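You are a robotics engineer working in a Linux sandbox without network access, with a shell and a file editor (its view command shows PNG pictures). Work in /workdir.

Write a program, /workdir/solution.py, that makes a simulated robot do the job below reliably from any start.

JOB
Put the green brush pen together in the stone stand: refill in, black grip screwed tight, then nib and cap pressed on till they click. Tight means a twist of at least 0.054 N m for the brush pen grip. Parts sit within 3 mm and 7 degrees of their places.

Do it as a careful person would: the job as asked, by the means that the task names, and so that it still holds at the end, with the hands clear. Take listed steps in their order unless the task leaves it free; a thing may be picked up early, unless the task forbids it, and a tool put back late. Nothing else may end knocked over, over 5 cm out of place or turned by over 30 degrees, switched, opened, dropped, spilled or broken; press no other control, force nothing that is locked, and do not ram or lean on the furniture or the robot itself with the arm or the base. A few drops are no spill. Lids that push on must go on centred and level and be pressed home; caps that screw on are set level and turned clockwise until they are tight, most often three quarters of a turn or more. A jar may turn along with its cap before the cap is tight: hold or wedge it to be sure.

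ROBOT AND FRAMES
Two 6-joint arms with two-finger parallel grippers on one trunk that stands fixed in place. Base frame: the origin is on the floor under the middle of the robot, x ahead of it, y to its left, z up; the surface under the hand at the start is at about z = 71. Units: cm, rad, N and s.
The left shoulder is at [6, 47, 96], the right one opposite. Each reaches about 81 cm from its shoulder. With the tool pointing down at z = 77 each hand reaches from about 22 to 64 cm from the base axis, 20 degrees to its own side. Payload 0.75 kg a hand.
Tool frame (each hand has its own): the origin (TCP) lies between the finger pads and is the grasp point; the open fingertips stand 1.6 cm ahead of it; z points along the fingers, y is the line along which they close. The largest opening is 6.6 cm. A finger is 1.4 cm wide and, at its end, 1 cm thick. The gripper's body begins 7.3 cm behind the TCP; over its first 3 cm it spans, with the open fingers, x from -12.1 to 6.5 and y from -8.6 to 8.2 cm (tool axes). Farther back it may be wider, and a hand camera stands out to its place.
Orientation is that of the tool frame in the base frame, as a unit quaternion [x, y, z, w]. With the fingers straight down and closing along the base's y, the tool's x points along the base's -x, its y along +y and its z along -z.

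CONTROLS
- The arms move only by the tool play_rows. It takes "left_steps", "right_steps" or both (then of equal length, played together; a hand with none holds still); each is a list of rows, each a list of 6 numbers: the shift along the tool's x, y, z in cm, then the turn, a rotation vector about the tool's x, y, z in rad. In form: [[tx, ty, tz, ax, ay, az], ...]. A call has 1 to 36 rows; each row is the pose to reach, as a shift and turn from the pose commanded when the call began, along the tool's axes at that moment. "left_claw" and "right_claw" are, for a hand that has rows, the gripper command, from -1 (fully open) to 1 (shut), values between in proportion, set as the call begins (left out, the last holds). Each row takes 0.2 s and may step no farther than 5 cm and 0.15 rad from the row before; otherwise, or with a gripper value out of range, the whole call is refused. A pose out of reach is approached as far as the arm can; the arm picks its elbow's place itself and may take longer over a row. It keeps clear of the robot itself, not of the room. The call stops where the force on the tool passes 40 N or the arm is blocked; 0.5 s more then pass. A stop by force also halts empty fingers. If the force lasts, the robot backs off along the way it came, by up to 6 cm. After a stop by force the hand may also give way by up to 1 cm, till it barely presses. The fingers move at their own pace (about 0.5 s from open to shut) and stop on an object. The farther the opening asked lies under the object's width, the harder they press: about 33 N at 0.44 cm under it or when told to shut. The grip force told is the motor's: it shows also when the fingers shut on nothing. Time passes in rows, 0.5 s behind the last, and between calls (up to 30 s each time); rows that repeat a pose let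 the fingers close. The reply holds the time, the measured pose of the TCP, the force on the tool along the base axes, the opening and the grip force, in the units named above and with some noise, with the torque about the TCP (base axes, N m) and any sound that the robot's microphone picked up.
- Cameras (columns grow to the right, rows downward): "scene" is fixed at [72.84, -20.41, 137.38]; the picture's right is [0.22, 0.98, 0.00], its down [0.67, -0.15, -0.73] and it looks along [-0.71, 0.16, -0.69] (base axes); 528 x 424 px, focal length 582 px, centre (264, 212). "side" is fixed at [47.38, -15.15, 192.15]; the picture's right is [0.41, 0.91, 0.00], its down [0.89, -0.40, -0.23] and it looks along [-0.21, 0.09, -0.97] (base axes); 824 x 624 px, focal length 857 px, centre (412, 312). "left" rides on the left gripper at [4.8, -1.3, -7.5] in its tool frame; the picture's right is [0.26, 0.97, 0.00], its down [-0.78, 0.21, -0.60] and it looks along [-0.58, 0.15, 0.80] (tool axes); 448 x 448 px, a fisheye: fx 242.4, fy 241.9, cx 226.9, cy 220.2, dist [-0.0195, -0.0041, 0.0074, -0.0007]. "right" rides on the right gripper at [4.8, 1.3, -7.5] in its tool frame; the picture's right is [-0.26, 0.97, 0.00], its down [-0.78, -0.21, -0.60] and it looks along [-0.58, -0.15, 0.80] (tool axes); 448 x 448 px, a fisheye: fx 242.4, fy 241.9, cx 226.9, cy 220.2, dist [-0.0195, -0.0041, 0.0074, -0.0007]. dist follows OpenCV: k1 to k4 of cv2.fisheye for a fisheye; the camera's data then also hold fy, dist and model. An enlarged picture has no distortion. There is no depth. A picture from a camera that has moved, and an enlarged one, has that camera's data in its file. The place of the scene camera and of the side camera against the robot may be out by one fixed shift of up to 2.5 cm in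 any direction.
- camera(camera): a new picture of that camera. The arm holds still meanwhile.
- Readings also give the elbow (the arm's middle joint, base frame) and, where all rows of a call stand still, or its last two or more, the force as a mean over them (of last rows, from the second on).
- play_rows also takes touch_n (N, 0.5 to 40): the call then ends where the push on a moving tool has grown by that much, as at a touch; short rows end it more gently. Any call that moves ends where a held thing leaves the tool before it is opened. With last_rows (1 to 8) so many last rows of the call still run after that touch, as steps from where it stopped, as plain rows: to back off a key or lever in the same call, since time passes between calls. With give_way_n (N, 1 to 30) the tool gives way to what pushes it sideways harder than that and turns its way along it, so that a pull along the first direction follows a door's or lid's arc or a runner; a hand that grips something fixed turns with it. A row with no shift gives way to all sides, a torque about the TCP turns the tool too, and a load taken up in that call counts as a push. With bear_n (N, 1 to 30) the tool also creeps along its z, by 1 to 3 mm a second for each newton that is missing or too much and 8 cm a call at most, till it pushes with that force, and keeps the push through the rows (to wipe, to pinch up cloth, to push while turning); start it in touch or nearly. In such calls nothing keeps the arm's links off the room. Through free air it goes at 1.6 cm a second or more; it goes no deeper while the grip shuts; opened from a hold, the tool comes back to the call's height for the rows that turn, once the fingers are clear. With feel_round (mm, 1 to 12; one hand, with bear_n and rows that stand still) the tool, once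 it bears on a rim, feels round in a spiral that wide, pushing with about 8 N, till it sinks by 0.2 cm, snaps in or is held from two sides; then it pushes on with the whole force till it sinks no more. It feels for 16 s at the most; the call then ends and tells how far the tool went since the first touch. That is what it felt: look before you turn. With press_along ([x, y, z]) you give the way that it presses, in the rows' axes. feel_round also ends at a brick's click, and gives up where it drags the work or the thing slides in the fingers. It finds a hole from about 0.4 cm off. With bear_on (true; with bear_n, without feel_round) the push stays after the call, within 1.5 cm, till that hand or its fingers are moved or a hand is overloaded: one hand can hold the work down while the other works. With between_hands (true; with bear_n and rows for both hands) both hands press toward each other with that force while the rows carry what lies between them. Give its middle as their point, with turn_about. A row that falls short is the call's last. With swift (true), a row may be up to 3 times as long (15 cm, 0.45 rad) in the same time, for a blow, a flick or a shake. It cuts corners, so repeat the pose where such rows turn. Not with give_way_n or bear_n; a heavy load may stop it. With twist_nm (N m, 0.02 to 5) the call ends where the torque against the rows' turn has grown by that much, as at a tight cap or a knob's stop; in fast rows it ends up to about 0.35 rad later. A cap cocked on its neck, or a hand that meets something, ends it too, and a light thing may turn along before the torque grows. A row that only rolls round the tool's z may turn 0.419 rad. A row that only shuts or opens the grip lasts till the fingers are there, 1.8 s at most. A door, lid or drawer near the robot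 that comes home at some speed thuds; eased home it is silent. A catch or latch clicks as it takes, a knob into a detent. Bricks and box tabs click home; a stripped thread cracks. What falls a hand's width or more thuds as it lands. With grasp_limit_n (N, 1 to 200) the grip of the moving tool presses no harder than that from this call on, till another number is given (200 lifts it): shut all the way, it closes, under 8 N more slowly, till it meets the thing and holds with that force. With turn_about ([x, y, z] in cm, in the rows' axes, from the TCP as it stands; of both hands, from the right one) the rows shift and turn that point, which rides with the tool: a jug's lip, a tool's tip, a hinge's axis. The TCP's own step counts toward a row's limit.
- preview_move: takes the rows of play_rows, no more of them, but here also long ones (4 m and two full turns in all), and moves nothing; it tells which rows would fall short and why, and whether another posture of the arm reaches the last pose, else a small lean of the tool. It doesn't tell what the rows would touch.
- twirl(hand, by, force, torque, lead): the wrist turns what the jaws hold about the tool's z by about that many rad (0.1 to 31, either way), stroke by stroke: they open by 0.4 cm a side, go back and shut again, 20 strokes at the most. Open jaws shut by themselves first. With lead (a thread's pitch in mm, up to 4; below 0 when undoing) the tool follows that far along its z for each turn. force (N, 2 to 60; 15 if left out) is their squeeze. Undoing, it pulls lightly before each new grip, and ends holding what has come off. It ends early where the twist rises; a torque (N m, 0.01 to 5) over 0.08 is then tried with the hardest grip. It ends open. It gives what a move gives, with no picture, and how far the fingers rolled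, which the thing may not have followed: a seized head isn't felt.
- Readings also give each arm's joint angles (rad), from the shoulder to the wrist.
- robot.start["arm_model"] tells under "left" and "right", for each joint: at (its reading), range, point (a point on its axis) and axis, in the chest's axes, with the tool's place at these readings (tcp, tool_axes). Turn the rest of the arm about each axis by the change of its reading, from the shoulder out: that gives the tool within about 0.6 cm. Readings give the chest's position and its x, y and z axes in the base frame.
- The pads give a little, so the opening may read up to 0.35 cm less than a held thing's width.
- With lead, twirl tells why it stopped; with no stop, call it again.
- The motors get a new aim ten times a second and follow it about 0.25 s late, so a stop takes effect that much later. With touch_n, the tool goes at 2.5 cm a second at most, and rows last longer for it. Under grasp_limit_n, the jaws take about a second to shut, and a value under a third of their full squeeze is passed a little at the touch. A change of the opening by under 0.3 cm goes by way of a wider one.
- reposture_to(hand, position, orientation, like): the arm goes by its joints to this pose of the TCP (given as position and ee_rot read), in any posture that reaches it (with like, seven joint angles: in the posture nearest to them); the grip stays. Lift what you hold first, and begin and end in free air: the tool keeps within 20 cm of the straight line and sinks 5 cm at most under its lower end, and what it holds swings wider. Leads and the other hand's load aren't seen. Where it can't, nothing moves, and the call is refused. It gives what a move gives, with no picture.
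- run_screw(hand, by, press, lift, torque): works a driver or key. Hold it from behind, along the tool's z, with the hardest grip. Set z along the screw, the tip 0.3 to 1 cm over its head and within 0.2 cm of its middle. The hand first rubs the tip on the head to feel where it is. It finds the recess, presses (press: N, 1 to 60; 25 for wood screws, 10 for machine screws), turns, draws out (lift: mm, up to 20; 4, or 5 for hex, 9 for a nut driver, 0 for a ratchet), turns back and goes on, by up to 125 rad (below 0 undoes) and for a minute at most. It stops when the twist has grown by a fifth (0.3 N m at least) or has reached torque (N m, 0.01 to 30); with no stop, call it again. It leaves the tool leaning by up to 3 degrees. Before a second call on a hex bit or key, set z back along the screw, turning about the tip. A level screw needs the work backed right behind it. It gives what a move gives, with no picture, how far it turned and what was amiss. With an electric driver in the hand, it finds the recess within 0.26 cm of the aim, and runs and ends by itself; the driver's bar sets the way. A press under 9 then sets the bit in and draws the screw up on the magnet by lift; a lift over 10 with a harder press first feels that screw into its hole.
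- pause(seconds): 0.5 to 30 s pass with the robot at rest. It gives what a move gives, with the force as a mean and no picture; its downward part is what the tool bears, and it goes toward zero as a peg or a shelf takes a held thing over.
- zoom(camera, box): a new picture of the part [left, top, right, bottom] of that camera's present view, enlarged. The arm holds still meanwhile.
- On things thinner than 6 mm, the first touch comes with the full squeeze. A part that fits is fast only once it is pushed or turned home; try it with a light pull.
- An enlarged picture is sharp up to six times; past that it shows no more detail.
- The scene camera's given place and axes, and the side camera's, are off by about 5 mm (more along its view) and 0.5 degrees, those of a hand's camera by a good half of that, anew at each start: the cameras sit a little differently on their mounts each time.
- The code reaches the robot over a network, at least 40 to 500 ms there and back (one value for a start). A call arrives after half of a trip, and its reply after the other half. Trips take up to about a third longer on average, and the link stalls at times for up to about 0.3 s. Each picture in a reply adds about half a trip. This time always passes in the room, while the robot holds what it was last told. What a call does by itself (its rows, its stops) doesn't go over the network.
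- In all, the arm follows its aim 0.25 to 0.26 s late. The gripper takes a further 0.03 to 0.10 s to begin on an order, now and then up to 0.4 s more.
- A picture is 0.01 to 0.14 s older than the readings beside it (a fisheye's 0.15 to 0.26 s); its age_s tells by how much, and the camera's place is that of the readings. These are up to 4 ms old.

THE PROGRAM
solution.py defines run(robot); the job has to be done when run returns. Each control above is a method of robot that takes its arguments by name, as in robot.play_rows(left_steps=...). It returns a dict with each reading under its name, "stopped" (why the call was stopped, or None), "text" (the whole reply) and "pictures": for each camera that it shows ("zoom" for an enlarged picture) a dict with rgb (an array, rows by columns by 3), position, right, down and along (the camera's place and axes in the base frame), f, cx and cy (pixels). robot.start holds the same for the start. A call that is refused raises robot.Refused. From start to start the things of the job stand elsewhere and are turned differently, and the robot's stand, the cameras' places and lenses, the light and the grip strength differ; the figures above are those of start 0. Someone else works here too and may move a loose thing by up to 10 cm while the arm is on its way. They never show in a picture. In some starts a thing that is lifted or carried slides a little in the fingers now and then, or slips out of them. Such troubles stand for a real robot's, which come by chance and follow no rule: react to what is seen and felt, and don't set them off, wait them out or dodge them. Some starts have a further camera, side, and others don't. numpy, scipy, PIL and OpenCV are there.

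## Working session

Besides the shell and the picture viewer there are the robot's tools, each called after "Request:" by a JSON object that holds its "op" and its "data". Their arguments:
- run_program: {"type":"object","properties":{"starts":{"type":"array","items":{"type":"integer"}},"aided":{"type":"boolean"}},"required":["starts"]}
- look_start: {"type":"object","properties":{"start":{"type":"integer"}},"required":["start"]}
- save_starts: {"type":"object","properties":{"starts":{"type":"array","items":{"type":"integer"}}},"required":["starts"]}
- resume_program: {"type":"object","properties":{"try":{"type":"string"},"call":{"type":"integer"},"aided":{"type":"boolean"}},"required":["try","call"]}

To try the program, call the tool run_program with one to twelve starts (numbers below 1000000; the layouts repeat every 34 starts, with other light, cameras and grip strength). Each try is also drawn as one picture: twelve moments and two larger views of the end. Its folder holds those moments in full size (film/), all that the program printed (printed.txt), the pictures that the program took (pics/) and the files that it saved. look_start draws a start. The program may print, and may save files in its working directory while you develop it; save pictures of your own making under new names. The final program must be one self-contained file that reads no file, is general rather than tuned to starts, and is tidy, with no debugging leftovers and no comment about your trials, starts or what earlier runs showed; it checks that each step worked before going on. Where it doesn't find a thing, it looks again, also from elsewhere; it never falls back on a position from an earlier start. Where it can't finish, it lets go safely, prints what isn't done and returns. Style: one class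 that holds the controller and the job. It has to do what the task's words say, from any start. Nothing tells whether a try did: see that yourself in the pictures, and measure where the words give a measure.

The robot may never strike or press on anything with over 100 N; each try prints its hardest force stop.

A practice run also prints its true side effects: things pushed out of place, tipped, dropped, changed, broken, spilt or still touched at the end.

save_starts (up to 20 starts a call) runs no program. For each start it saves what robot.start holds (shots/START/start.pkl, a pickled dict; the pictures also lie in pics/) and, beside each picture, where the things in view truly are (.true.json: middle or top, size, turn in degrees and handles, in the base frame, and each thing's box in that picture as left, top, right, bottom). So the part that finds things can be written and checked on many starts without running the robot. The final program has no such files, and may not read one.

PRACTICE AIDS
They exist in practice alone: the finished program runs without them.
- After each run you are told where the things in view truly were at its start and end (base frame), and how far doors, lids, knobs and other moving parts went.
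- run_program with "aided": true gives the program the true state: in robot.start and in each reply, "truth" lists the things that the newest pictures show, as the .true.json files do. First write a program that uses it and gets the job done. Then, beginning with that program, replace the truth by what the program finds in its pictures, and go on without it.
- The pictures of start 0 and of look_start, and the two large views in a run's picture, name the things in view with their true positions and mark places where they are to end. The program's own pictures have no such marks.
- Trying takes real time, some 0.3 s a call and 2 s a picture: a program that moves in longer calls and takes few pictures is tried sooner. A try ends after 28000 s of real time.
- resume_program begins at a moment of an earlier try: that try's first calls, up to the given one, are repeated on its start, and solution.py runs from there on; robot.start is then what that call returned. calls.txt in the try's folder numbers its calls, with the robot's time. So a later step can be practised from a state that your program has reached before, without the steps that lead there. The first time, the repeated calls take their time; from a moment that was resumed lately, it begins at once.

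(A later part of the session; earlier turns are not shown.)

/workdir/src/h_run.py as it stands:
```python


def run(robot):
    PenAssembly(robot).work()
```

View /workdir/v/t.png

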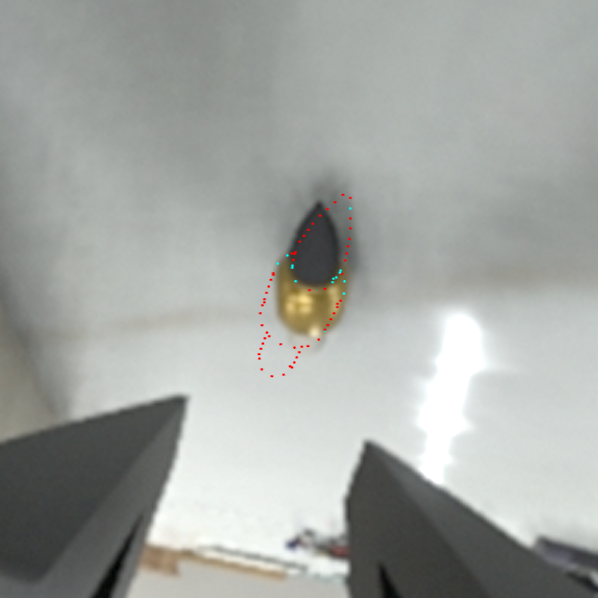

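```bash
cd /workdir; ls; wc -l src/*.py; cat fin.sh mk.sh mkx.sh
```

```text
__pycache__
a1.py
a2.py
a3.py
a4.py
an1.py
an2.py
an3.py
an4.py
devx.py
dl.py
ed.py
eng.py
fake.py
fin.sh
fk.sh
g1.pkl
kin.py
mk.sh
mkx.sh
old
ov.py
p1.pkl
p2.pkl
pf.py
pics
pm.py
runs
sh1.py
shots
solution.py
src
st.py
start0
t1.py
t2.py
t3.py
t4.py
v
vt.py
vz.py
x1.py
x2.py
x3.py
x4.py
x5.py
x6.py
x7.py
x8.py
x9.py
xa.py
xd.py
xt.py
xx.py
   84 src/a_geom.py
   85 src/b_model.py
  362 src/c_vision.py
    3 src/d_tones.py
  122 src/e_arm.py
  659 src/f_ctrl.py
  348 src/g_job.py
    4 src/h_run.py
 1667 total
cd /workdir; sh mk.sh; cat eng.py src/h_run.py > solution.py; awk 'length>120{print FILENAME": "FNR": "length}' solution.py; python -m pyflakes solution.py 2>/dev/null; python -c "import ast;ast.parse(open('/workdir/solution.py').read())"; wc solution.py
cd /workdir; cat src/a_geom.py src/b_model.py src/c_vision.py src/d_tones.py src/e_arm.py src/f_ctrl.py src/g_job.py > eng.py
cd /workdir; sh mk.sh; cat eng.py devx.py $1 > solution.py
```

```bash
cd /workdir; cat src/g_job.py src/h_run.py
```

```text
    # ------------------------------------------------------------ the job

    def prepare(self):
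        """Finds the stand, and learns where the cameras and the tools truly are."""
        self.things = {"stand": Record(on=None, at=pose([40, 0, TABLE_Z + STAND_HEIGHT])),
                       "barrel": Record(on="stand", at=BARREL_HOLE),
                       **{name: Record(on="stand", at=pose(part.hole)) for name, part in PARTS.items()}}
        unsure = [arm for arm in self.arms.values() if not self.calibrate_mount(arm, arm.first_view)]
        for arm in self.arms.values():
            self.renew_command(arm)
        if not self.find_stand([self.shoot(arm) for arm in self.arms.values()]):
            self.seek_stand()
        middle = self.place_of("stand")[:3, 3]
        for swing, low in ((0, -3), (20 * DEG, 3)):
            for arm in self.in_turn():
                self.travel(arm, self.lookout(arm, middle, swing * (1 if arm.name == "left" else -1), low))
                view = self.shoot(arm)
                if arm in unsure and self.calibrate_mount(arm, view):
                    unsure.remove(arm)
                self.measure([view])

    def in_turn(self):
        """Both arms, the one that is nearer to the pen first."""
        pen = self.on_pen(12)
        return sorted(self.arms.values(), key=lambda arm: np.linalg.norm(self.tool(arm)[:2, 3] - pen[:2]))

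    def look_round(self, point, low=0.0):
        """Takes both hands back to overlook a point, and gives their pictures."""
        for arm in self.in_turn():
            goal = self.lookout(arm, point, low=low)
            if np.linalg.norm(gap(goal, self.tool(arm))[:3]) > 1.5:
                self.travel(arm, goal, None if self.held_by(arm) else FULL_WIDTH)
        return [self.shoot(arm) for arm in self.arms.values()]

    def seek_stand(self):
        """Looks for the stand from several places."""
        for point in ((42, 0), (48, -14), (48, 14), (34, 0), (56, 0)):
            if self.find_stand(self.look_round(np.array([*point, 0.0]), low=-8)):
                return
        raise Setback("the stand is not to be seen")

    def survey(self, wanted=None):
        """Makes sure of the stand and of all loose parts. The wanted one is sought farther too."""
        views = self.look_round(self.place_of("stand")[:3, 3])
        if any(share(self.measure([view]), body="stand")[0] < 0.6 for view in views):
            if not self.find_stand(views):
                self.seek_stand()
            views = self.look_round(self.place_of("stand")[:3, 3])
            if not all([self.measure([view]).good for view in views]):
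                raise Setback("the stand's place is not clear")
        if wanted and wanted not in self.things:
            self.things[wanted] = Record(on="barrel", at=pose(UP * PARTS[wanted].seat))
            self.seat_gap(wanted)
        for name in [name for name in PARTS if name in self.things and self.things[name].on == "stand"]:
            T = self.place_of(name)
            if sum(likeness(ground, SHAPES[name], T[None, :3, 3], T[None, :3, 2], 0.25)[0]
                   for ground in self.grounds(views, name)) < 0.1:
                del self.things[name]
            elif name == wanted:
                self.confirm(name, T)
        stand = self.place_of("stand")
        for name in PARTS:
            if name not in self.things:
                self.search(name, views, stand[:3, 3], 20)
        for offset in ((6, -14), (6, 14), (14, 0), (-6, 0), (8, -26), (20, -14), (20, 14)):
            if wanted is None or wanted in self.things:
                return
            point = apply(stand, [*offset, 0])
            views = self.look_round(point, low=-4)
            for view in views:
                self.measure([view])
            self.search(wanted, views, point, 16)
        if wanted not in self.things:
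            raise Setback(f"the {wanted} is not to be seen")

    def pick(self, name):
        """Takes hold of a part where it is, and returns the arm that has it."""
        arm, hold = self.plan_pick(name)
        part, tips = PARTS[name], np.array([TIP_X, 0, TIP_Z])
        resting = LOOSE if self.things[name].on == "stand" else UNSEATED

        def goal():
            return self.place_of(name) @ hold

        over = max(apply(self.place_of(name), UP * SHAPES[name].cones[-1][2])[2] - apply(goal(), tips)[2], 1) + 1.3
        self.make_way(arm, [goal(), raised(goal(), over + 6)])
        self.travel(arm, raised(goal(), over), part.width + 1.4)
        for height in (0.6, 0):
            if not self.inspect(name, [self.shoot(arm)], resting):
                raise Setback(f"the {name} is no longer where it was")
            if height:
                self.settle(arm, raised(goal(), over), tips, within=0.3, height=0.8)
                self.go(arm, raised(goal(), height))
        if self.settle(arm, goal(), tips, within=0.1, height=0.15) > 0.3:
            raise Setback(f"the fingers can't get round the {name}")
        self.set_width(arm, 0)
        if not -0.4 < arm.width - part.width < 0.2:
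            self.set_width(arm, part.width + 1.4)
            raise Setback(f"the fingers missed the {name}")
        self.put(name, arm.name, self.place_of(name))
        self.things[name].at[1, 3] -= apply(self.things[name].at, UP * part.pinch)[1]
        return arm

    def lift(self, arm, name):
        """Draws a part gently out of its hole, or off the place where it rests."""
        foot = self.place_of(name)[:3, 3]
        sunk = self.place_of("stand")[2, 3] - foot[2] if self.place_of(name)[2, 2] > 0.7 else 0
        self.creep(arm, self.things[name].at[:3, 3], foot + UP * (np.clip(sunk, 0.2, 2.5) + 0.2), 9)
        self.go(arm, raised(self.tool(arm), 2.5), pace=1.2)

    def let_go(self, arm, name, on):
        """Opens the fingers, and only then raises the hand."""
        self.put(name, on, self.place_of(name))
        self.set_width(arm, PARTS[name].width + 1.5)
        self.go(arm, raised(self.tool(arm), 3), pace=1.2)

    def lay_down(self, arm, name):
        """Lays the held part beside the stand, or stands it there if it is held so."""
        lying = self.spare_places(name)
        standing = [(cost, pose(P[:3, 3] - UP * PARTS[name].width / 2, frame(UP, P[:3, 1]))) for cost, P in lying]
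        _, T = self.best_laid_down(arm, name, self.things[name].at, lying + standing)
        if T is None:
            raise Setback(f"there is no place to lay the {name} down")
        self.make_way(arm, [T, raised(T, 8)])
        self.travel(arm, raised(T, 3))
        self.measure([self.shoot(arm)])
        self.go(arm, raised(T, 0.6))
        self.creep(arm, np.array([TIP_X, 0, TIP_Z]), apply(raised(T, -0.3), [TIP_X, 0, TIP_Z]), 1.5)
        self.let_go(arm, name, "stand")

    def approach(self, arm, poses, height, width=None):
        """Takes the hand to the first of its poses at the pen, and the other one to watch that height."""
        watcher = self.other(arm)
        self.make_way(arm, poses)
        self.travel(arm, poses[0], width)
        self.travel(watcher, self.watch_pose(watcher, self.on_pen(height), poses), FULL_WIDTH)
        self.measure([self.shoot(watcher)])

    def over_pen(self, arm, name, height):
        """The tool pose that has the held part in line with the pen, with its foot at that height."""
        P, T = self.place_of(name), self.tool(arm)
        R = align(P[:3, 2], self.place_of("barrel")[:3, 2])
        return pose(self.on_pen(height) + R @ (T[:3, 3] - P[:3, 3]), R @ T[:3, :3])

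    def line_up(self, arm, name, height):
        """Brings the held part in line with the pen, by both hands' pictures."""
        length = SHAPES[name].cones[-1][2]
        for attempt in range(5):
            foot = self.place_of(name)[:3, 3]
            middle = (foot + self.on_pen(height - 1)) / 2
            views = [self.shoot(arm, middle + UP * min(length, 9) / 2, length + 3),
                     self.shoot(self.other(arm), middle + UP * min(length, 7) / 4, min(length, 7) + 3)]
            if not any(self.inspect(name, views, np.multiply(SLID, wide), barrel=PLAY) for wide in (1, 2)):
                raise Setback(f"the {name} is not clearly seen in the fingers")
            goal, local = self.over_pen(arm, name, height), self.things[name].at[:3, 3]
            miss = apply(goal, local) - self.place_of(name)[:3, 3]
            askew = np.linalg.norm(gap(goal, self.tool(arm))[3:])
            near = np.linalg.norm(miss[:2]) < 0.3 and abs(miss[2]) < 0.6 and askew < 2.5 * DEG
            if miss[2] < -0.6 and np.linalg.norm(miss[:2]) > 0.3:
                self.go(arm, raised(goal, -miss[2] - 0.3))
            if self.settle(arm, goal, local) < 0.15 and near:
                return
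        raise Setback(f"the {name} can't be brought in line with the pen")

    def insert(self, arm, name):
        """Lowers the held part into its place; tells whether it got there."""
        part, foot = PARTS[name], self.things[name].at[:3, 3]

        def height():
            return apply(inverse(self.place_of("barrel")), self.place_of(name)[:3, 3])[2]

        if name == "refill":
            self.creep(arm, foot, self.on_pen(part.mouth - 1.2), 1.5)
            if height() > part.mouth - 0.8:
                return False
            tips = apply(inverse(self.things[name].at), [TIP_X, 0, TIP_Z])[2]
            self.go(arm, self.over_pen(arm, name, max(part.mouth + 0.9 - tips, part.seat)), pace=0.4, learn=False)
            return True
        if name == "grip":
            self.creep(arm, foot, self.on_pen(part.seat + 0.3), 3)
            return height() < part.seat + 0.75
        self.clicked = False
        self.creep(arm, foot, self.on_pen(part.seat + 0.5), 3, till_click=True)
        if height() > part.seat + 0.8:
            return False
        self.creep(arm, foot, self.on_pen(part.seat - 0.5), 9, till_click=True)
        return True

    def seat_gap(self, name):
        """How far a part stands above its seat on the pen, by both hands' pictures. One that isn't
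        seen there counts as lost."""
        part, thing = PARTS[name], self.things[name]
        thing.at = pose(UP * np.clip(thing.at[2, 3], part.seat, part.seat + 0.6))
        views = [self.shoot(arm, self.on_pen(max(part.seat + 1, 9)), 8) for arm in self.arms.values()]
        seen = self.inspect(name, views, UNSEATED, pose(UP * part.seat), barrel=PLAY)
        if seen and thing.at[2, 3] > part.seat - 0.25:
            return thing.at[2, 3] - part.seat
        del self.things[name]
        return np.inf

    def is_home(self, name):
        """Whether a part is seen to sit on the pen as it should. The grip has yet to be screwed down."""
        allowed = {"refill": 0.3, "grip": 0.8}.get(name, 0.25 if self.clicked else 0.06)
        if self.seat_gap(name) > allowed:
            return False
        height = self.things[name].at[2, 3] if name == "grip" else PARTS[name].seat
        self.things[name].at = pose(UP * height)
        print(f"The {name} is in its place" + (", with a click." if self.clicked else "."))
        self.clicked = False
        return True

    def fetch(self, name):
        """Gets a part into a hand that can hold it upright on the pen; gives the arm and that pose."""
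        for _ in range(3):
            if self.things[name].on not in self.arms:
                self.lift(self.pick(name), name)
            arm, grasp = self.arms[self.things[name].on], self.things[name].at
            seated = self.best_over_pen(arm, name, grasp)[1] if grasp[2, 2] < -0.35 else None
            if seated is not None:
                return arm, seated
            self.lay_down(arm, name)
            self.survey(name)
        raise Setback(f"the {name} can't be held upright")

    def mount(self, name):
        """Puts a part in or on the pen, and checks that it sits there."""
        part = PARTS[name]
        self.survey(name)
        if self.things[name].on == "barrel":
            if self.is_home(name):
                return
            self.survey(name)
        if self.things[name].on == "barrel":
            arm = self.pick(name)
            self.insert(arm, name)
        else:
            arm, seated = self.fetch(name)
            self.approach(arm, [raised(seated, part.top - part.seat + 2), seated], part.mouth)
            for _ in range(4):
                for height in sorted({part.top, part.mouth}, reverse=True):
                    self.line_up(arm, name, height + 0.5)
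                if self.insert(arm, name):
                    break
                self.go(arm, self.over_pen(arm, name, part.top + 1.2))
            else:
                raise Setback(f"the {name} doesn't go into its place")
        self.let_go(arm, name, "barrel")
        if not self.is_home(name):
            raise Setback(f"the {name} is not home")

    def stroke_pose(self, plan, heading):
        return pinch_pose(self.on_pen(PARTS["grip"].seat + 1.4), tool_axes(heading, plan.lean), plan.tips[0])

    def stroke_heading(self, plan):
        """The heading that the screwing hand has now."""
        y = self.tool(plan.arm)[:3, 1]
        return plan.middle + (np.arctan2(-y[0], y[1]) - plan.middle + np.pi) % (2 * np.pi) - np.pi

    def swing(self, plan, end, **options):
        """Turns the screwing hand about the pen to a heading; tells whether it got there."""
        arm, start = plan.arm, self.stroke_heading(plan)
        headings = np.linspace(start, end, int(abs(end - start) / (0.1 if plan.lean else 0.135)) + 2)[1:]
        if plan.lean:
            path = self.path_to(arm, [self.stroke_pose(plan, heading) for heading in headings], 2.6)
        else:
            roll = np.eye(6)[ROLL] * np.sign(forward(arm, arm.q)[1][5, ROLL])
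            path = arm.q + np.outer(headings - start, roll)
        if path is None:
            raise Setback("the hand can't turn about the pen")
        return self.follow(arm, path, learn=False, **options)

    def stroke(self, plan, span, squeeze):
        """Takes a new hold of the grip and turns it clockwise by up to `span`. Gives how far the
        hand turned, and whether the twist of a tight grip stopped it."""
        arm = plan.arm
        if not self.swing(plan, plan.first):
            raise Setback("the hand was held up on its way round the grip")
        self.measure([self.shoot(arm)])
        self.settle(arm, self.stroke_pose(plan, plan.first), plan.tips, within=0.12 if plan.lean else 0.06, height=0.3)
        self.set_width(arm, 0, force=squeeze)
        try:
            if abs(arm.width - PARTS["grip"].width) > 0.4:
                raise Setback("the fingers missed the grip")
            self.swing(plan, max(plan.first - span, plan.last), load=self.load_for(arm, plan.tips, 2), twist_nm=TIGHT)
            tight = "torque grew" in arm.stopped
            if not arm.stopped:
                self.follow(arm, [arm.q], learn=False)
        finally:
            self.set_width(arm, 3.6)
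        return plan.first - self.stroke_heading(plan), tight

    def screw_grip(self):
        """Sets the grip on and turns it, stroke by stroke, till two strokes in a row find it tight.
        The squeeze is limited, so that the fingers slip before the thread could suffer."""
        self.mount("grip")
        self.look_round(self.place_of("stand")[:3, 3])
        plan, grip, seat = self.plan_strokes(), self.things["grip"], PARTS["grip"].seat
        arm, over = plan.arm, raised(self.stroke_pose(plan, plan.middle), 4.5)
        poses = [self.stroke_pose(plan, heading) for heading in np.linspace(plan.first, plan.last, 13)]
        self.approach(arm, [over, *poses], seat + 1, 3.6)
        self.measure([self.shoot(arm)])
        self.settle(arm, raised(self.stroke_pose(plan, plan.middle), 4.5), plan.tips, within=0.3, height=0.8)
        self.go(arm, self.stroke_pose(plan, plan.middle))
        left, stops = max(grip.at[2, 3] - seat, 0) / THREAD_LEAD, 0
        for _ in range(40):
            turned, tight = self.stroke(plan, 1 if stops else max(left, 1), 20 + 2 * max(-left - 2, 0))
            left, stops = left - turned, stops + 1 if tight else 0
            grip.at = pose(UP * (seat + max(left, 0) * THREAD_LEAD))
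            if stops == 2 or left < -12:
                break
        self.go(arm, raised(self.tool(arm), 4), pace=1.2)
        if stops < 2:
            raise Setback("the grip doesn't get tight")
        if self.seat_gap("grip") > 0.15:
            raise Setback("the grip is not down")
        grip.at = pose(UP * seat)
        print(f"The grip is screwed down and holds against {TIGHT} N m.")

    def withdraw(self):
        """Puts down what is still held, and takes both hands clear."""
        for arm in self.in_turn():
            name = self.held_by(arm)
            if name:
                self.lay_down(arm, name)
        for arm in self.in_turn():
            self.travel(arm, self.lookout(arm, self.place_of("stand")[:3, 3]), FULL_WIDTH)

    def work(self):
        steps = [("finding the stand", self.prepare),
                 ("putting the refill in", lambda: self.mount("refill")),
                 ("screwing the grip tight", self.screw_grip),
                 ("pressing the nib on", lambda: self.mount("nib")),
                 ("pressing the cap on", lambda: self.mount("cap"))]
        while steps and self.attempt(*steps[0], tries=8):
            steps.pop(0)
        if not self.attempt("taking the hands clear", self.withdraw, tries=3):
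            steps.append(("taking the hands clear", None))
        print("Not done: " + ", ".join(text for text, _ in steps) if steps else "The brush pen is put together.")

    def attempt(self, text, step, tries):
        for _ in range(tries):
            try:
                step()
                return True
            except (Setback, self.robot.Refused) as reason:
                print(f"Setback in {text}: {reason}")
        return False


def run(robot):
    PenAssembly(robot).work()
```

```bash
cd /workdir; cat src/f_ctrl.py | sed -n 1,345p
```

```text
# ---------------------------------------------------------------- the robot at work

# How far a thing may be from its supposed place: shifts along, and tilts about, its own axes.
PLAY = (0.04, 0.04, 0.03, 0.012, 0.012)
LOOSE = (0.2, 0.2, 0.1, 0.05, 0.05)
ASTRAY = (0.5, 0.5, 0.3, 0.15, 0.15)
PINCHED = (0.15, 0.06, 0.15, 0.03, 0.08)
SLID = (0.25, 0.05, 0.6, 0.025, 0.2)
UNSEATED = (0.04, 0.04, 0.5, 0.03, 0.03)


class Setback(Exception):
    """A step did not work out."""


class PenAssembly:
    """The controller of both arms, and the job."""

    def __init__(self, robot):
        self.robot = robot
        self.rng = np.random.default_rng(0)
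        self.arms = {name: make_arm(name, robot.start) for name in HANDS}
        self.things = {}            # for each thing: what it is on (a hand, a thing, None) and at which pose
        self.clicked = False        # whether the last click heard was one of going home
        self.note(robot.start)

    # ------------------------------------------------------------ readings and places

    def call(self, control, **arguments):
        reply = getattr(self.robot, control)(**arguments)
        if "left_position" in reply:
            self.note(reply)
        for line in reply["text"].splitlines():
            if line.startswith("heard"):
                home = max(line.rfind("snap"), line.rfind("click"))
                self.clicked = home > line.rfind("pop") or (self.clicked and "pop" not in line)
        return reply

    def note(self, reply):
        self.reply = reply
        for name, arm in self.arms.items():
            arm.q = read_joints(arm, reply)
            arm.width = reply[name + "_gripper_width"]

    @staticmethod
    def tool(arm):
        """The best estimate of where the tool truly is."""
        return forward(arm, arm.q, arm.errors)[0]

    def other(self, arm):
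        return self.arms[HANDS[1 - HANDS.index(arm.name)]]

    def held_by(self, arm):
        return next((name for name, thing in self.things.items() if thing.on == arm.name), None)

    def place_of(self, name, poses=None):
        """The pose of a tool or a thing in the room; `poses` stand in for the known ones."""
        poses = poses or {}
        if name in self.arms:
            return poses[name] if name in poses else self.tool(self.arms[name])
        thing = self.things[name]
        at = poses.get(name, thing.at)
        return at if thing.on is None else self.place_of(thing.on, poses) @ at

    def put(self, name, on, T):
        """Notes that a part is at T and goes with `on`. In a hand it gets the fingers' y axis."""
        at = inverse(self.place_of(on)) @ T
        if on in self.arms:
            at[:3, :3] = frame(at[:3, 2], [0, 1, 0])
        self.things[name] = Record(on=on, at=at)

    def on_pen(self, height):
        return apply(self.place_of("barrel"), UP * height)

    def scene(self, poses=None, but=()):
        """All bodies and their poses."""
        poses = {**{name: self.tool(arm) for name, arm in self.arms.items() if name not in (poses or {})},
                 **(poses or {})}
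        bodies = {name: (SHAPES[name], self.place_of(name, poses)) for name in self.things if name not in but}
        for name, arm in self.arms.items():
            bodies.update(hand_bodies(name, poses[name], arm.width))
        return bodies

    # ------------------------------------------------------------ motion

    def play(self, arm, commands, width=None, **options):
        """Plays a list of motor commands; tells whether all of them ran."""
        if width is not None:
            options[arm.name + "_claw"] = claw(width)
        poses, last = [], arm.command
        for q in commands:
            T = forward(arm, q)[0]
            step = gap(T, last)
            pieces = int(max(np.linalg.norm(step[:3]) / 4.5, np.linalg.norm(step[3:]) / 0.14)) + 1
            poses += [nudge(last, step * (i + 1) / pieces) for i in range(pieces)]
            last = T
        for first in range(0, len(poses), 36):
            batch = poses[first:first + 36]
            rows = [[*map(float, T[:3, 3]), *map(float, turn_of(T))] for T in inverse(arm.command) @ batch]
            reply = self.call("play_rows", **{arm.name + "_steps": rows}, **options)
            arm.command, arm.stopped = batch[-1], reply["stopped"] or ""
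            done = not arm.stopped and "short by" not in reply["text"]
            if not done:
                self.renew_command(arm)
            self.check_holds()
            if not done:
                return False
        return True

    def check_holds(self):
        for arm in self.arms.values():
            name = self.held_by(arm)
            if name and arm.width < 0.4 * PARTS[name].width:
                del self.things[name]
                raise Setback(f"the {name} slipped out of the fingers")

    def renew_command(self, arm):
        """Gives the arm a known command that keeps it where it is."""
        T = forward(arm, arm.q + arm.leads.mean(0))[0]
        try:
            self.call("reposture_to", hand=arm.name, position=T[:3, 3].tolist(),
                      orientation=Rotation.from_matrix(T[:3, :3]).as_quat().tolist(),
                      like=[float(a) for a in self.reply[arm.name + "_joint angles"]])
            arm.command = T
        except self.robot.Refused:
            arm.command = forward(arm, arm.q)[0]

    def follow(self, arm, path, width=None, learn=True, load=0, **options):
        """Takes the motors along a path of angles. Each command leads its joint by what friction
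        holds back, and ends in the middle of that play so that nothing creeps."""
        middle, half = arm.leads.mean(0), (arm.leads[1] - arm.leads[0]) / 2
        speed = np.diff([arm.q, *path], axis=0)
        travel = np.abs(speed).sum(0)
        ways = np.clip(speed / 2e-4, -1, 1)
        commands = [q + middle + half * way + load for q, way in zip(path, ways)]
        commands += [commands[-1]] * 4 + [path[-1] + middle + load]
        done = self.play(arm, commands, width, **options)
        if done and learn:
            gain = np.where(np.abs(speed[-1]) < 0.02, LEARNING, 0.4 * LEARNING)
            for j in np.flatnonzero((np.abs(ways[-1]) == 1) & (travel > 1e-3)):
                side = int(ways[-1][j] > 0)
                lead = arm.leads[side, j] + gain[j] * np.clip(path[-1][j] - arm.q[j], -0.015, 0.015)
                arm.leads[side, j] = np.clip(lead, *(LEADS[side, j] + LEAD_RANGE[j] * np.array([-1, 1])))
        return done

    def path_to(self, arm, goals, pace=2.5, q=None):
        """Motor angles along straight lines through the goals, or None if they can't be followed."""
        q = arm.q if q is None else q
        last, path = forward(arm, q, arm.errors)[0], []
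        for goal in goals:
            step = gap(goal, last)
            rows = int(max(np.linalg.norm(step[:3]), 22 * np.linalg.norm(step[3:])) / pace) + 1
            for i in range(rows):
                q = joints_for(arm, nudge(last, step * (i + 1) / rows), q, arm.errors)
                if q is None or np.any(q < arm.limits[:, 0] + 0.04) or np.any(q > arm.limits[:, 1] - 0.04):
                    return None
                path.append(q)
            last = goal
        return path

    def go(self, arm, *goals, pace=0.8, **options):
        """Moves the tool in straight lines."""
        path = self.path_to(arm, goals, pace)
        if path is None:
            raise Setback(f"the {arm.name} hand can't reach where it has to go")
        if not self.follow(arm, path, **options) or np.linalg.norm(gap(goals[-1], self.tool(arm))[:3]) > 1.6:
            raise Setback(f"the {arm.name} hand was held up")

    def travel(self, arm, goal, width=None):
        """Takes the hand to a pose by a clear way: straight up, across, and straight down."""
        for attempt in range(3):
            path = self.route(arm, goal, arm.width if width is None else width)
            if path is None:
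                self.make_way(arm, [goal, raised(goal, 10)], 8 + 4 * attempt)
            elif self.follow(arm, path, width):
                return
        raise Setback(f"the {arm.name} hand has no clear way")

    def make_way(self, arm, poses, margin=4):
        """Takes the other hand back if it is near these poses of the arm's hand."""
        other, poses = self.other(arm), [self.tool(arm), *poses]
        if apart(self.tool(other), poses) < margin:
            goal = self.lookout(other, self.place_of("stand")[:3, 3], busy=poses, margin=margin)
            path = self.route(other, goal, other.width)
            if path is None or not self.follow(other, path):
                raise Setback(f"the {other.name} hand can't make way")

    def fine_path(self, arm, local, shift, pace):
        """Shifts the tool's point `local` by shoulder and wrist alone. The other joints stay stuck,
        which is far more exact, at the price of a slight turn of the tool."""
        start = apply(self.tool(arm), local)
        rows = int(np.linalg.norm(shift) / pace) + 1
        for joints in ([FOREARM, PITCH], [SHOULDER, FOREARM, PITCH]):
            q, path, axes = arm.q.copy(), [], slice(len(joints))
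            for i in range(rows):
                for _ in range(3):
                    T, J = forward(arm, q, arm.errors)
                    J = J[:3] + np.cross(J[3:].T, T[:3, :3] @ local).T
                    miss = start + shift * (i + 1) / rows - apply(T, local)
                    q[joints] += np.clip(np.linalg.lstsq(J[axes, joints], miss[axes], 0.02)[0], -0.02, 0.02)
                path.append(q.copy())
            if abs(miss[2]) < 0.08:
                break
        return path

    def settle(self, arm, goal, local, within=0.06, height=0.2, tries=5):
        """Brings the tool's point `local` to where it is in the pose `goal`, by the readings.
        Returns how far to the side it stays."""
        for attempt in range(tries + 1):
            T = self.tool(arm)
            miss = apply(goal, local) - apply(T, local)
            aside = np.linalg.norm(miss[:2])
            askew = np.linalg.norm(gap(goal, T)[3:]) > (1.3 + 0.6 * attempt) * DEG
            if attempt == tries or not askew and aside < within + 0.01 * attempt and abs(miss[2]) < height:
                return aside
            if askew or aside > 0.45 or abs(miss[2]) > 1.2:
                self.go(arm, goal)
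            else:
                miss[2] *= abs(miss[2]) >= height / 2
                self.follow(arm, self.fine_path(arm, local, miss, 0.3))

    def load_for(self, arm, local, force):
        """The motor offsets with which the tool's point `local` pushes down with that force."""
        T, J = forward(arm, arm.q, arm.errors)
        J = J[:3] + np.cross(J[3:].T, T[:3, :3] @ local).T
        return -J[2] * force / 100 / STIFFNESS

    def creep(self, arm, local, goal, force, till_click=False):
        """Takes the tool's point `local` straight up or down to `goal` in short steps, each of which
        mends the last one's error. Where it sticks it pushes harder, up to `force`."""
        push, stride = 0, 0.25
        way = np.sign(goal[2] - apply(self.tool(arm), local)[2])
        for _ in range(25):
            here = apply(self.tool(arm), local)
            shift = goal - here
            if way * shift[2] < 0.1 or push > force or till_click and self.clicked:
                break
            shift[2] = np.clip(shift[2], -stride, stride)
            if not self.follow(arm, self.fine_path(arm, local, shift, 0.15), learn=way > 0,
                               load=self.load_for(arm, local, -way * push)):
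                break
            moved = apply(self.tool(arm), local) - here
            stride = min(stride * 2, 0.8) if np.linalg.norm(moved - shift) < 0.12 else 0.25
            push = push + 1.5 if moved[2] / shift[2] < 0.3 else 0 if moved[2] / shift[2] > 1 else push
        if push:
            self.follow(arm, [arm.q], learn=False)

    def set_width(self, arm, width, force=200):
        """Moves the fingers while the arm's command stands."""
        self.call("play_rows", **{arm.name + "_steps": [[0.0] * 6] * 3, arm.name + "_claw": claw(width)},
                  grasp_limit_n=force)

    # ------------------------------------------------------------ seeing

    def eye(self, view):
        arm = self.arms[view.camera]
        return self.tool(arm) @ arm.mount

    def shoot(self, arm, at=None, span=6.0):
        """A picture of the hand's camera; with `at`, enlarged to about `span` cm round that point."""
        if at is None:
            return make_view(self.call("camera", camera=arm.name)["pictures"][arm.name], arm.name)
        whole = arm.first_view
        seen = apply(inverse(self.eye(whole)), at)
        half = np.clip(whole.focal[0] * span / 2 / np.linalg.norm(seen), 36, 130)
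        middle = np.clip(project(whole, seen), half + 1, np.array(whole.rgb.shape[1::-1]) - half - 1)
        reply = self.call("zoom", camera=arm.name, box=[*map(float, middle - half), *map(float, middle + half)])
        return make_view(reply["pictures"]["zoom"], arm.name)

    def grounds(self, views, but):
        scene = self.scene(but=[but])
        return [backdrop(view, self.eye(view), scene, self.arms[view.camera].table) for view in views]

    def calibrate_mount(self, arm, view):
        """Finds how the camera truly sits on the hand from the fingers in its picture."""
        bodies = hand_bodies(arm.name, np.eye(4), arm.width)

        def arrange(x):
            return {arm.name: nudge(arm.mount, x)}, bodies

        results = [fit([view], arrange, [0.3, 0.3, 0.4] + [0.25 * DEG] * 3, [(arm.name, 1), (arm.name, -1)],
                       start=[0, 0, z, 0, 0, 0], reaches=(14, 10, 6, 4, 2.5, 2)) for z in (0, -0.6, 0.6)]
        best = max(results, key=lambda result: share(result)[0])
        if share(best)[0] > 0.6:
            arm.mount = nudge(arm.mount, best.x)
        return share(best)[0] > 0.6

    def pose_doubt(self, arm):
        """The tool pose's slopes against the arm's errors, and the covariance of those errors."""
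        T = self.tool(arm)
        moved = gap(forward(arm, arm.q)[0], arm.seen_at)
        way = min(np.linalg.norm(moved[:3]) + 15 * np.linalg.norm(moved[3:]), 30)
        drift = np.r_[np.zeros(12), [0.02 + 0.003 * way] * 3, [0.001 + 0.00012 * way] * 3]
        slopes = np.array([gap(forward(arm, arm.q, arm.errors + 1e-5 * row)[0], T) / 1e-5
                           for row in np.eye(18)]).T
        return slopes, arm.cov + np.diag(drift ** 2)

    def measure(self, views, guesses=({},), **loose):
        """Fits the hands that took these views, and the things in `loose` within their spreads,
        beginning from each of the guesses {thing: pose}. A fit that matches is taken over."""
        arms = [arm for name, arm in self.arms.items() if any(view.camera == name for view in views)]
        tools = {name: self.tool(arm) for name, arm in self.arms.items()}
        doubts = [self.pose_doubt(arm) for arm in arms]
        roots = [np.linalg.cholesky(H @ P @ H.T) for H, P in doubts]
        spread = [1.0] * 6 * len(arms)
        for name, five in loose.items():
            spread += [*five, 0.05 if name == "barrel" else 1e-4]
        pivots = {name: pose(UP * (PARTS[name].pinch if name in PARTS else 0)) for name in loose}
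        priors = {name: (self.things[name].at if name in PARTS else BARREL_HOLE) @ pivots[name] for name in loose}

        def poses(x):
            steps = iter(x.reshape(-1, 6))
            moved = {arm.name: nudge(tools[arm.name], root @ next(steps)) for arm, root in zip(arms, roots)}
            for name in loose:
                moved[name] = priors[name] @ nudge(np.eye(4), next(steps)) @ inverse(pivots[name])
            return {**tools, **moved}

        def arrange(x):
            moved = poses(x)
            return {arm.name: moved[arm.name] @ arm.mount for arm in arms}, self.scene(moved)

        def start_of(name, guess):
            at = guess.get(name, self.things[name].at)
            return gap(inverse(priors[name]) @ at @ pivots[name], np.eye(4)) * [1, 1, 1, 1, 1, name == "barrel"]

        starts = []
        for arm, root in zip(arms, roots):
            step = np.zeros(6)
            if np.linalg.norm(root[:3]) + 20 * np.linalg.norm(root[3:]) > 0.6:
                view = min((view for view in views if view.camera == arm.name), key=lambda view: view.focal[0])
                step = shake_fit(view, self.eye(view), self.scene(), list(self.things),
                                 tools[arm.name][:3, 3], root @ root.T, self.rng)
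            starts.append(np.linalg.solve(root, step))
        result = max((fit(views, arrange, spread, list(self.things),
                          np.concatenate(starts + [start_of(name, guess) for name in loose]))
                      for guess in guesses), key=lambda trial: share(trial)[0])
        result.good = all(share(result, arm.name)[0] > 0.45 and share(result, arm.name)[1] > 30 for arm in arms)
        if result.good:
            moved = poses(result.x)
            for k, (arm, root, (H, P)) in enumerate(zip(arms, roots, doubts)):
                mine = slice(6 * k, 6 * k + 6)
                gain = P @ H.T @ np.linalg.inv(root.T)
                arm.errors = arm.errors + gain @ result.x[mine]
```

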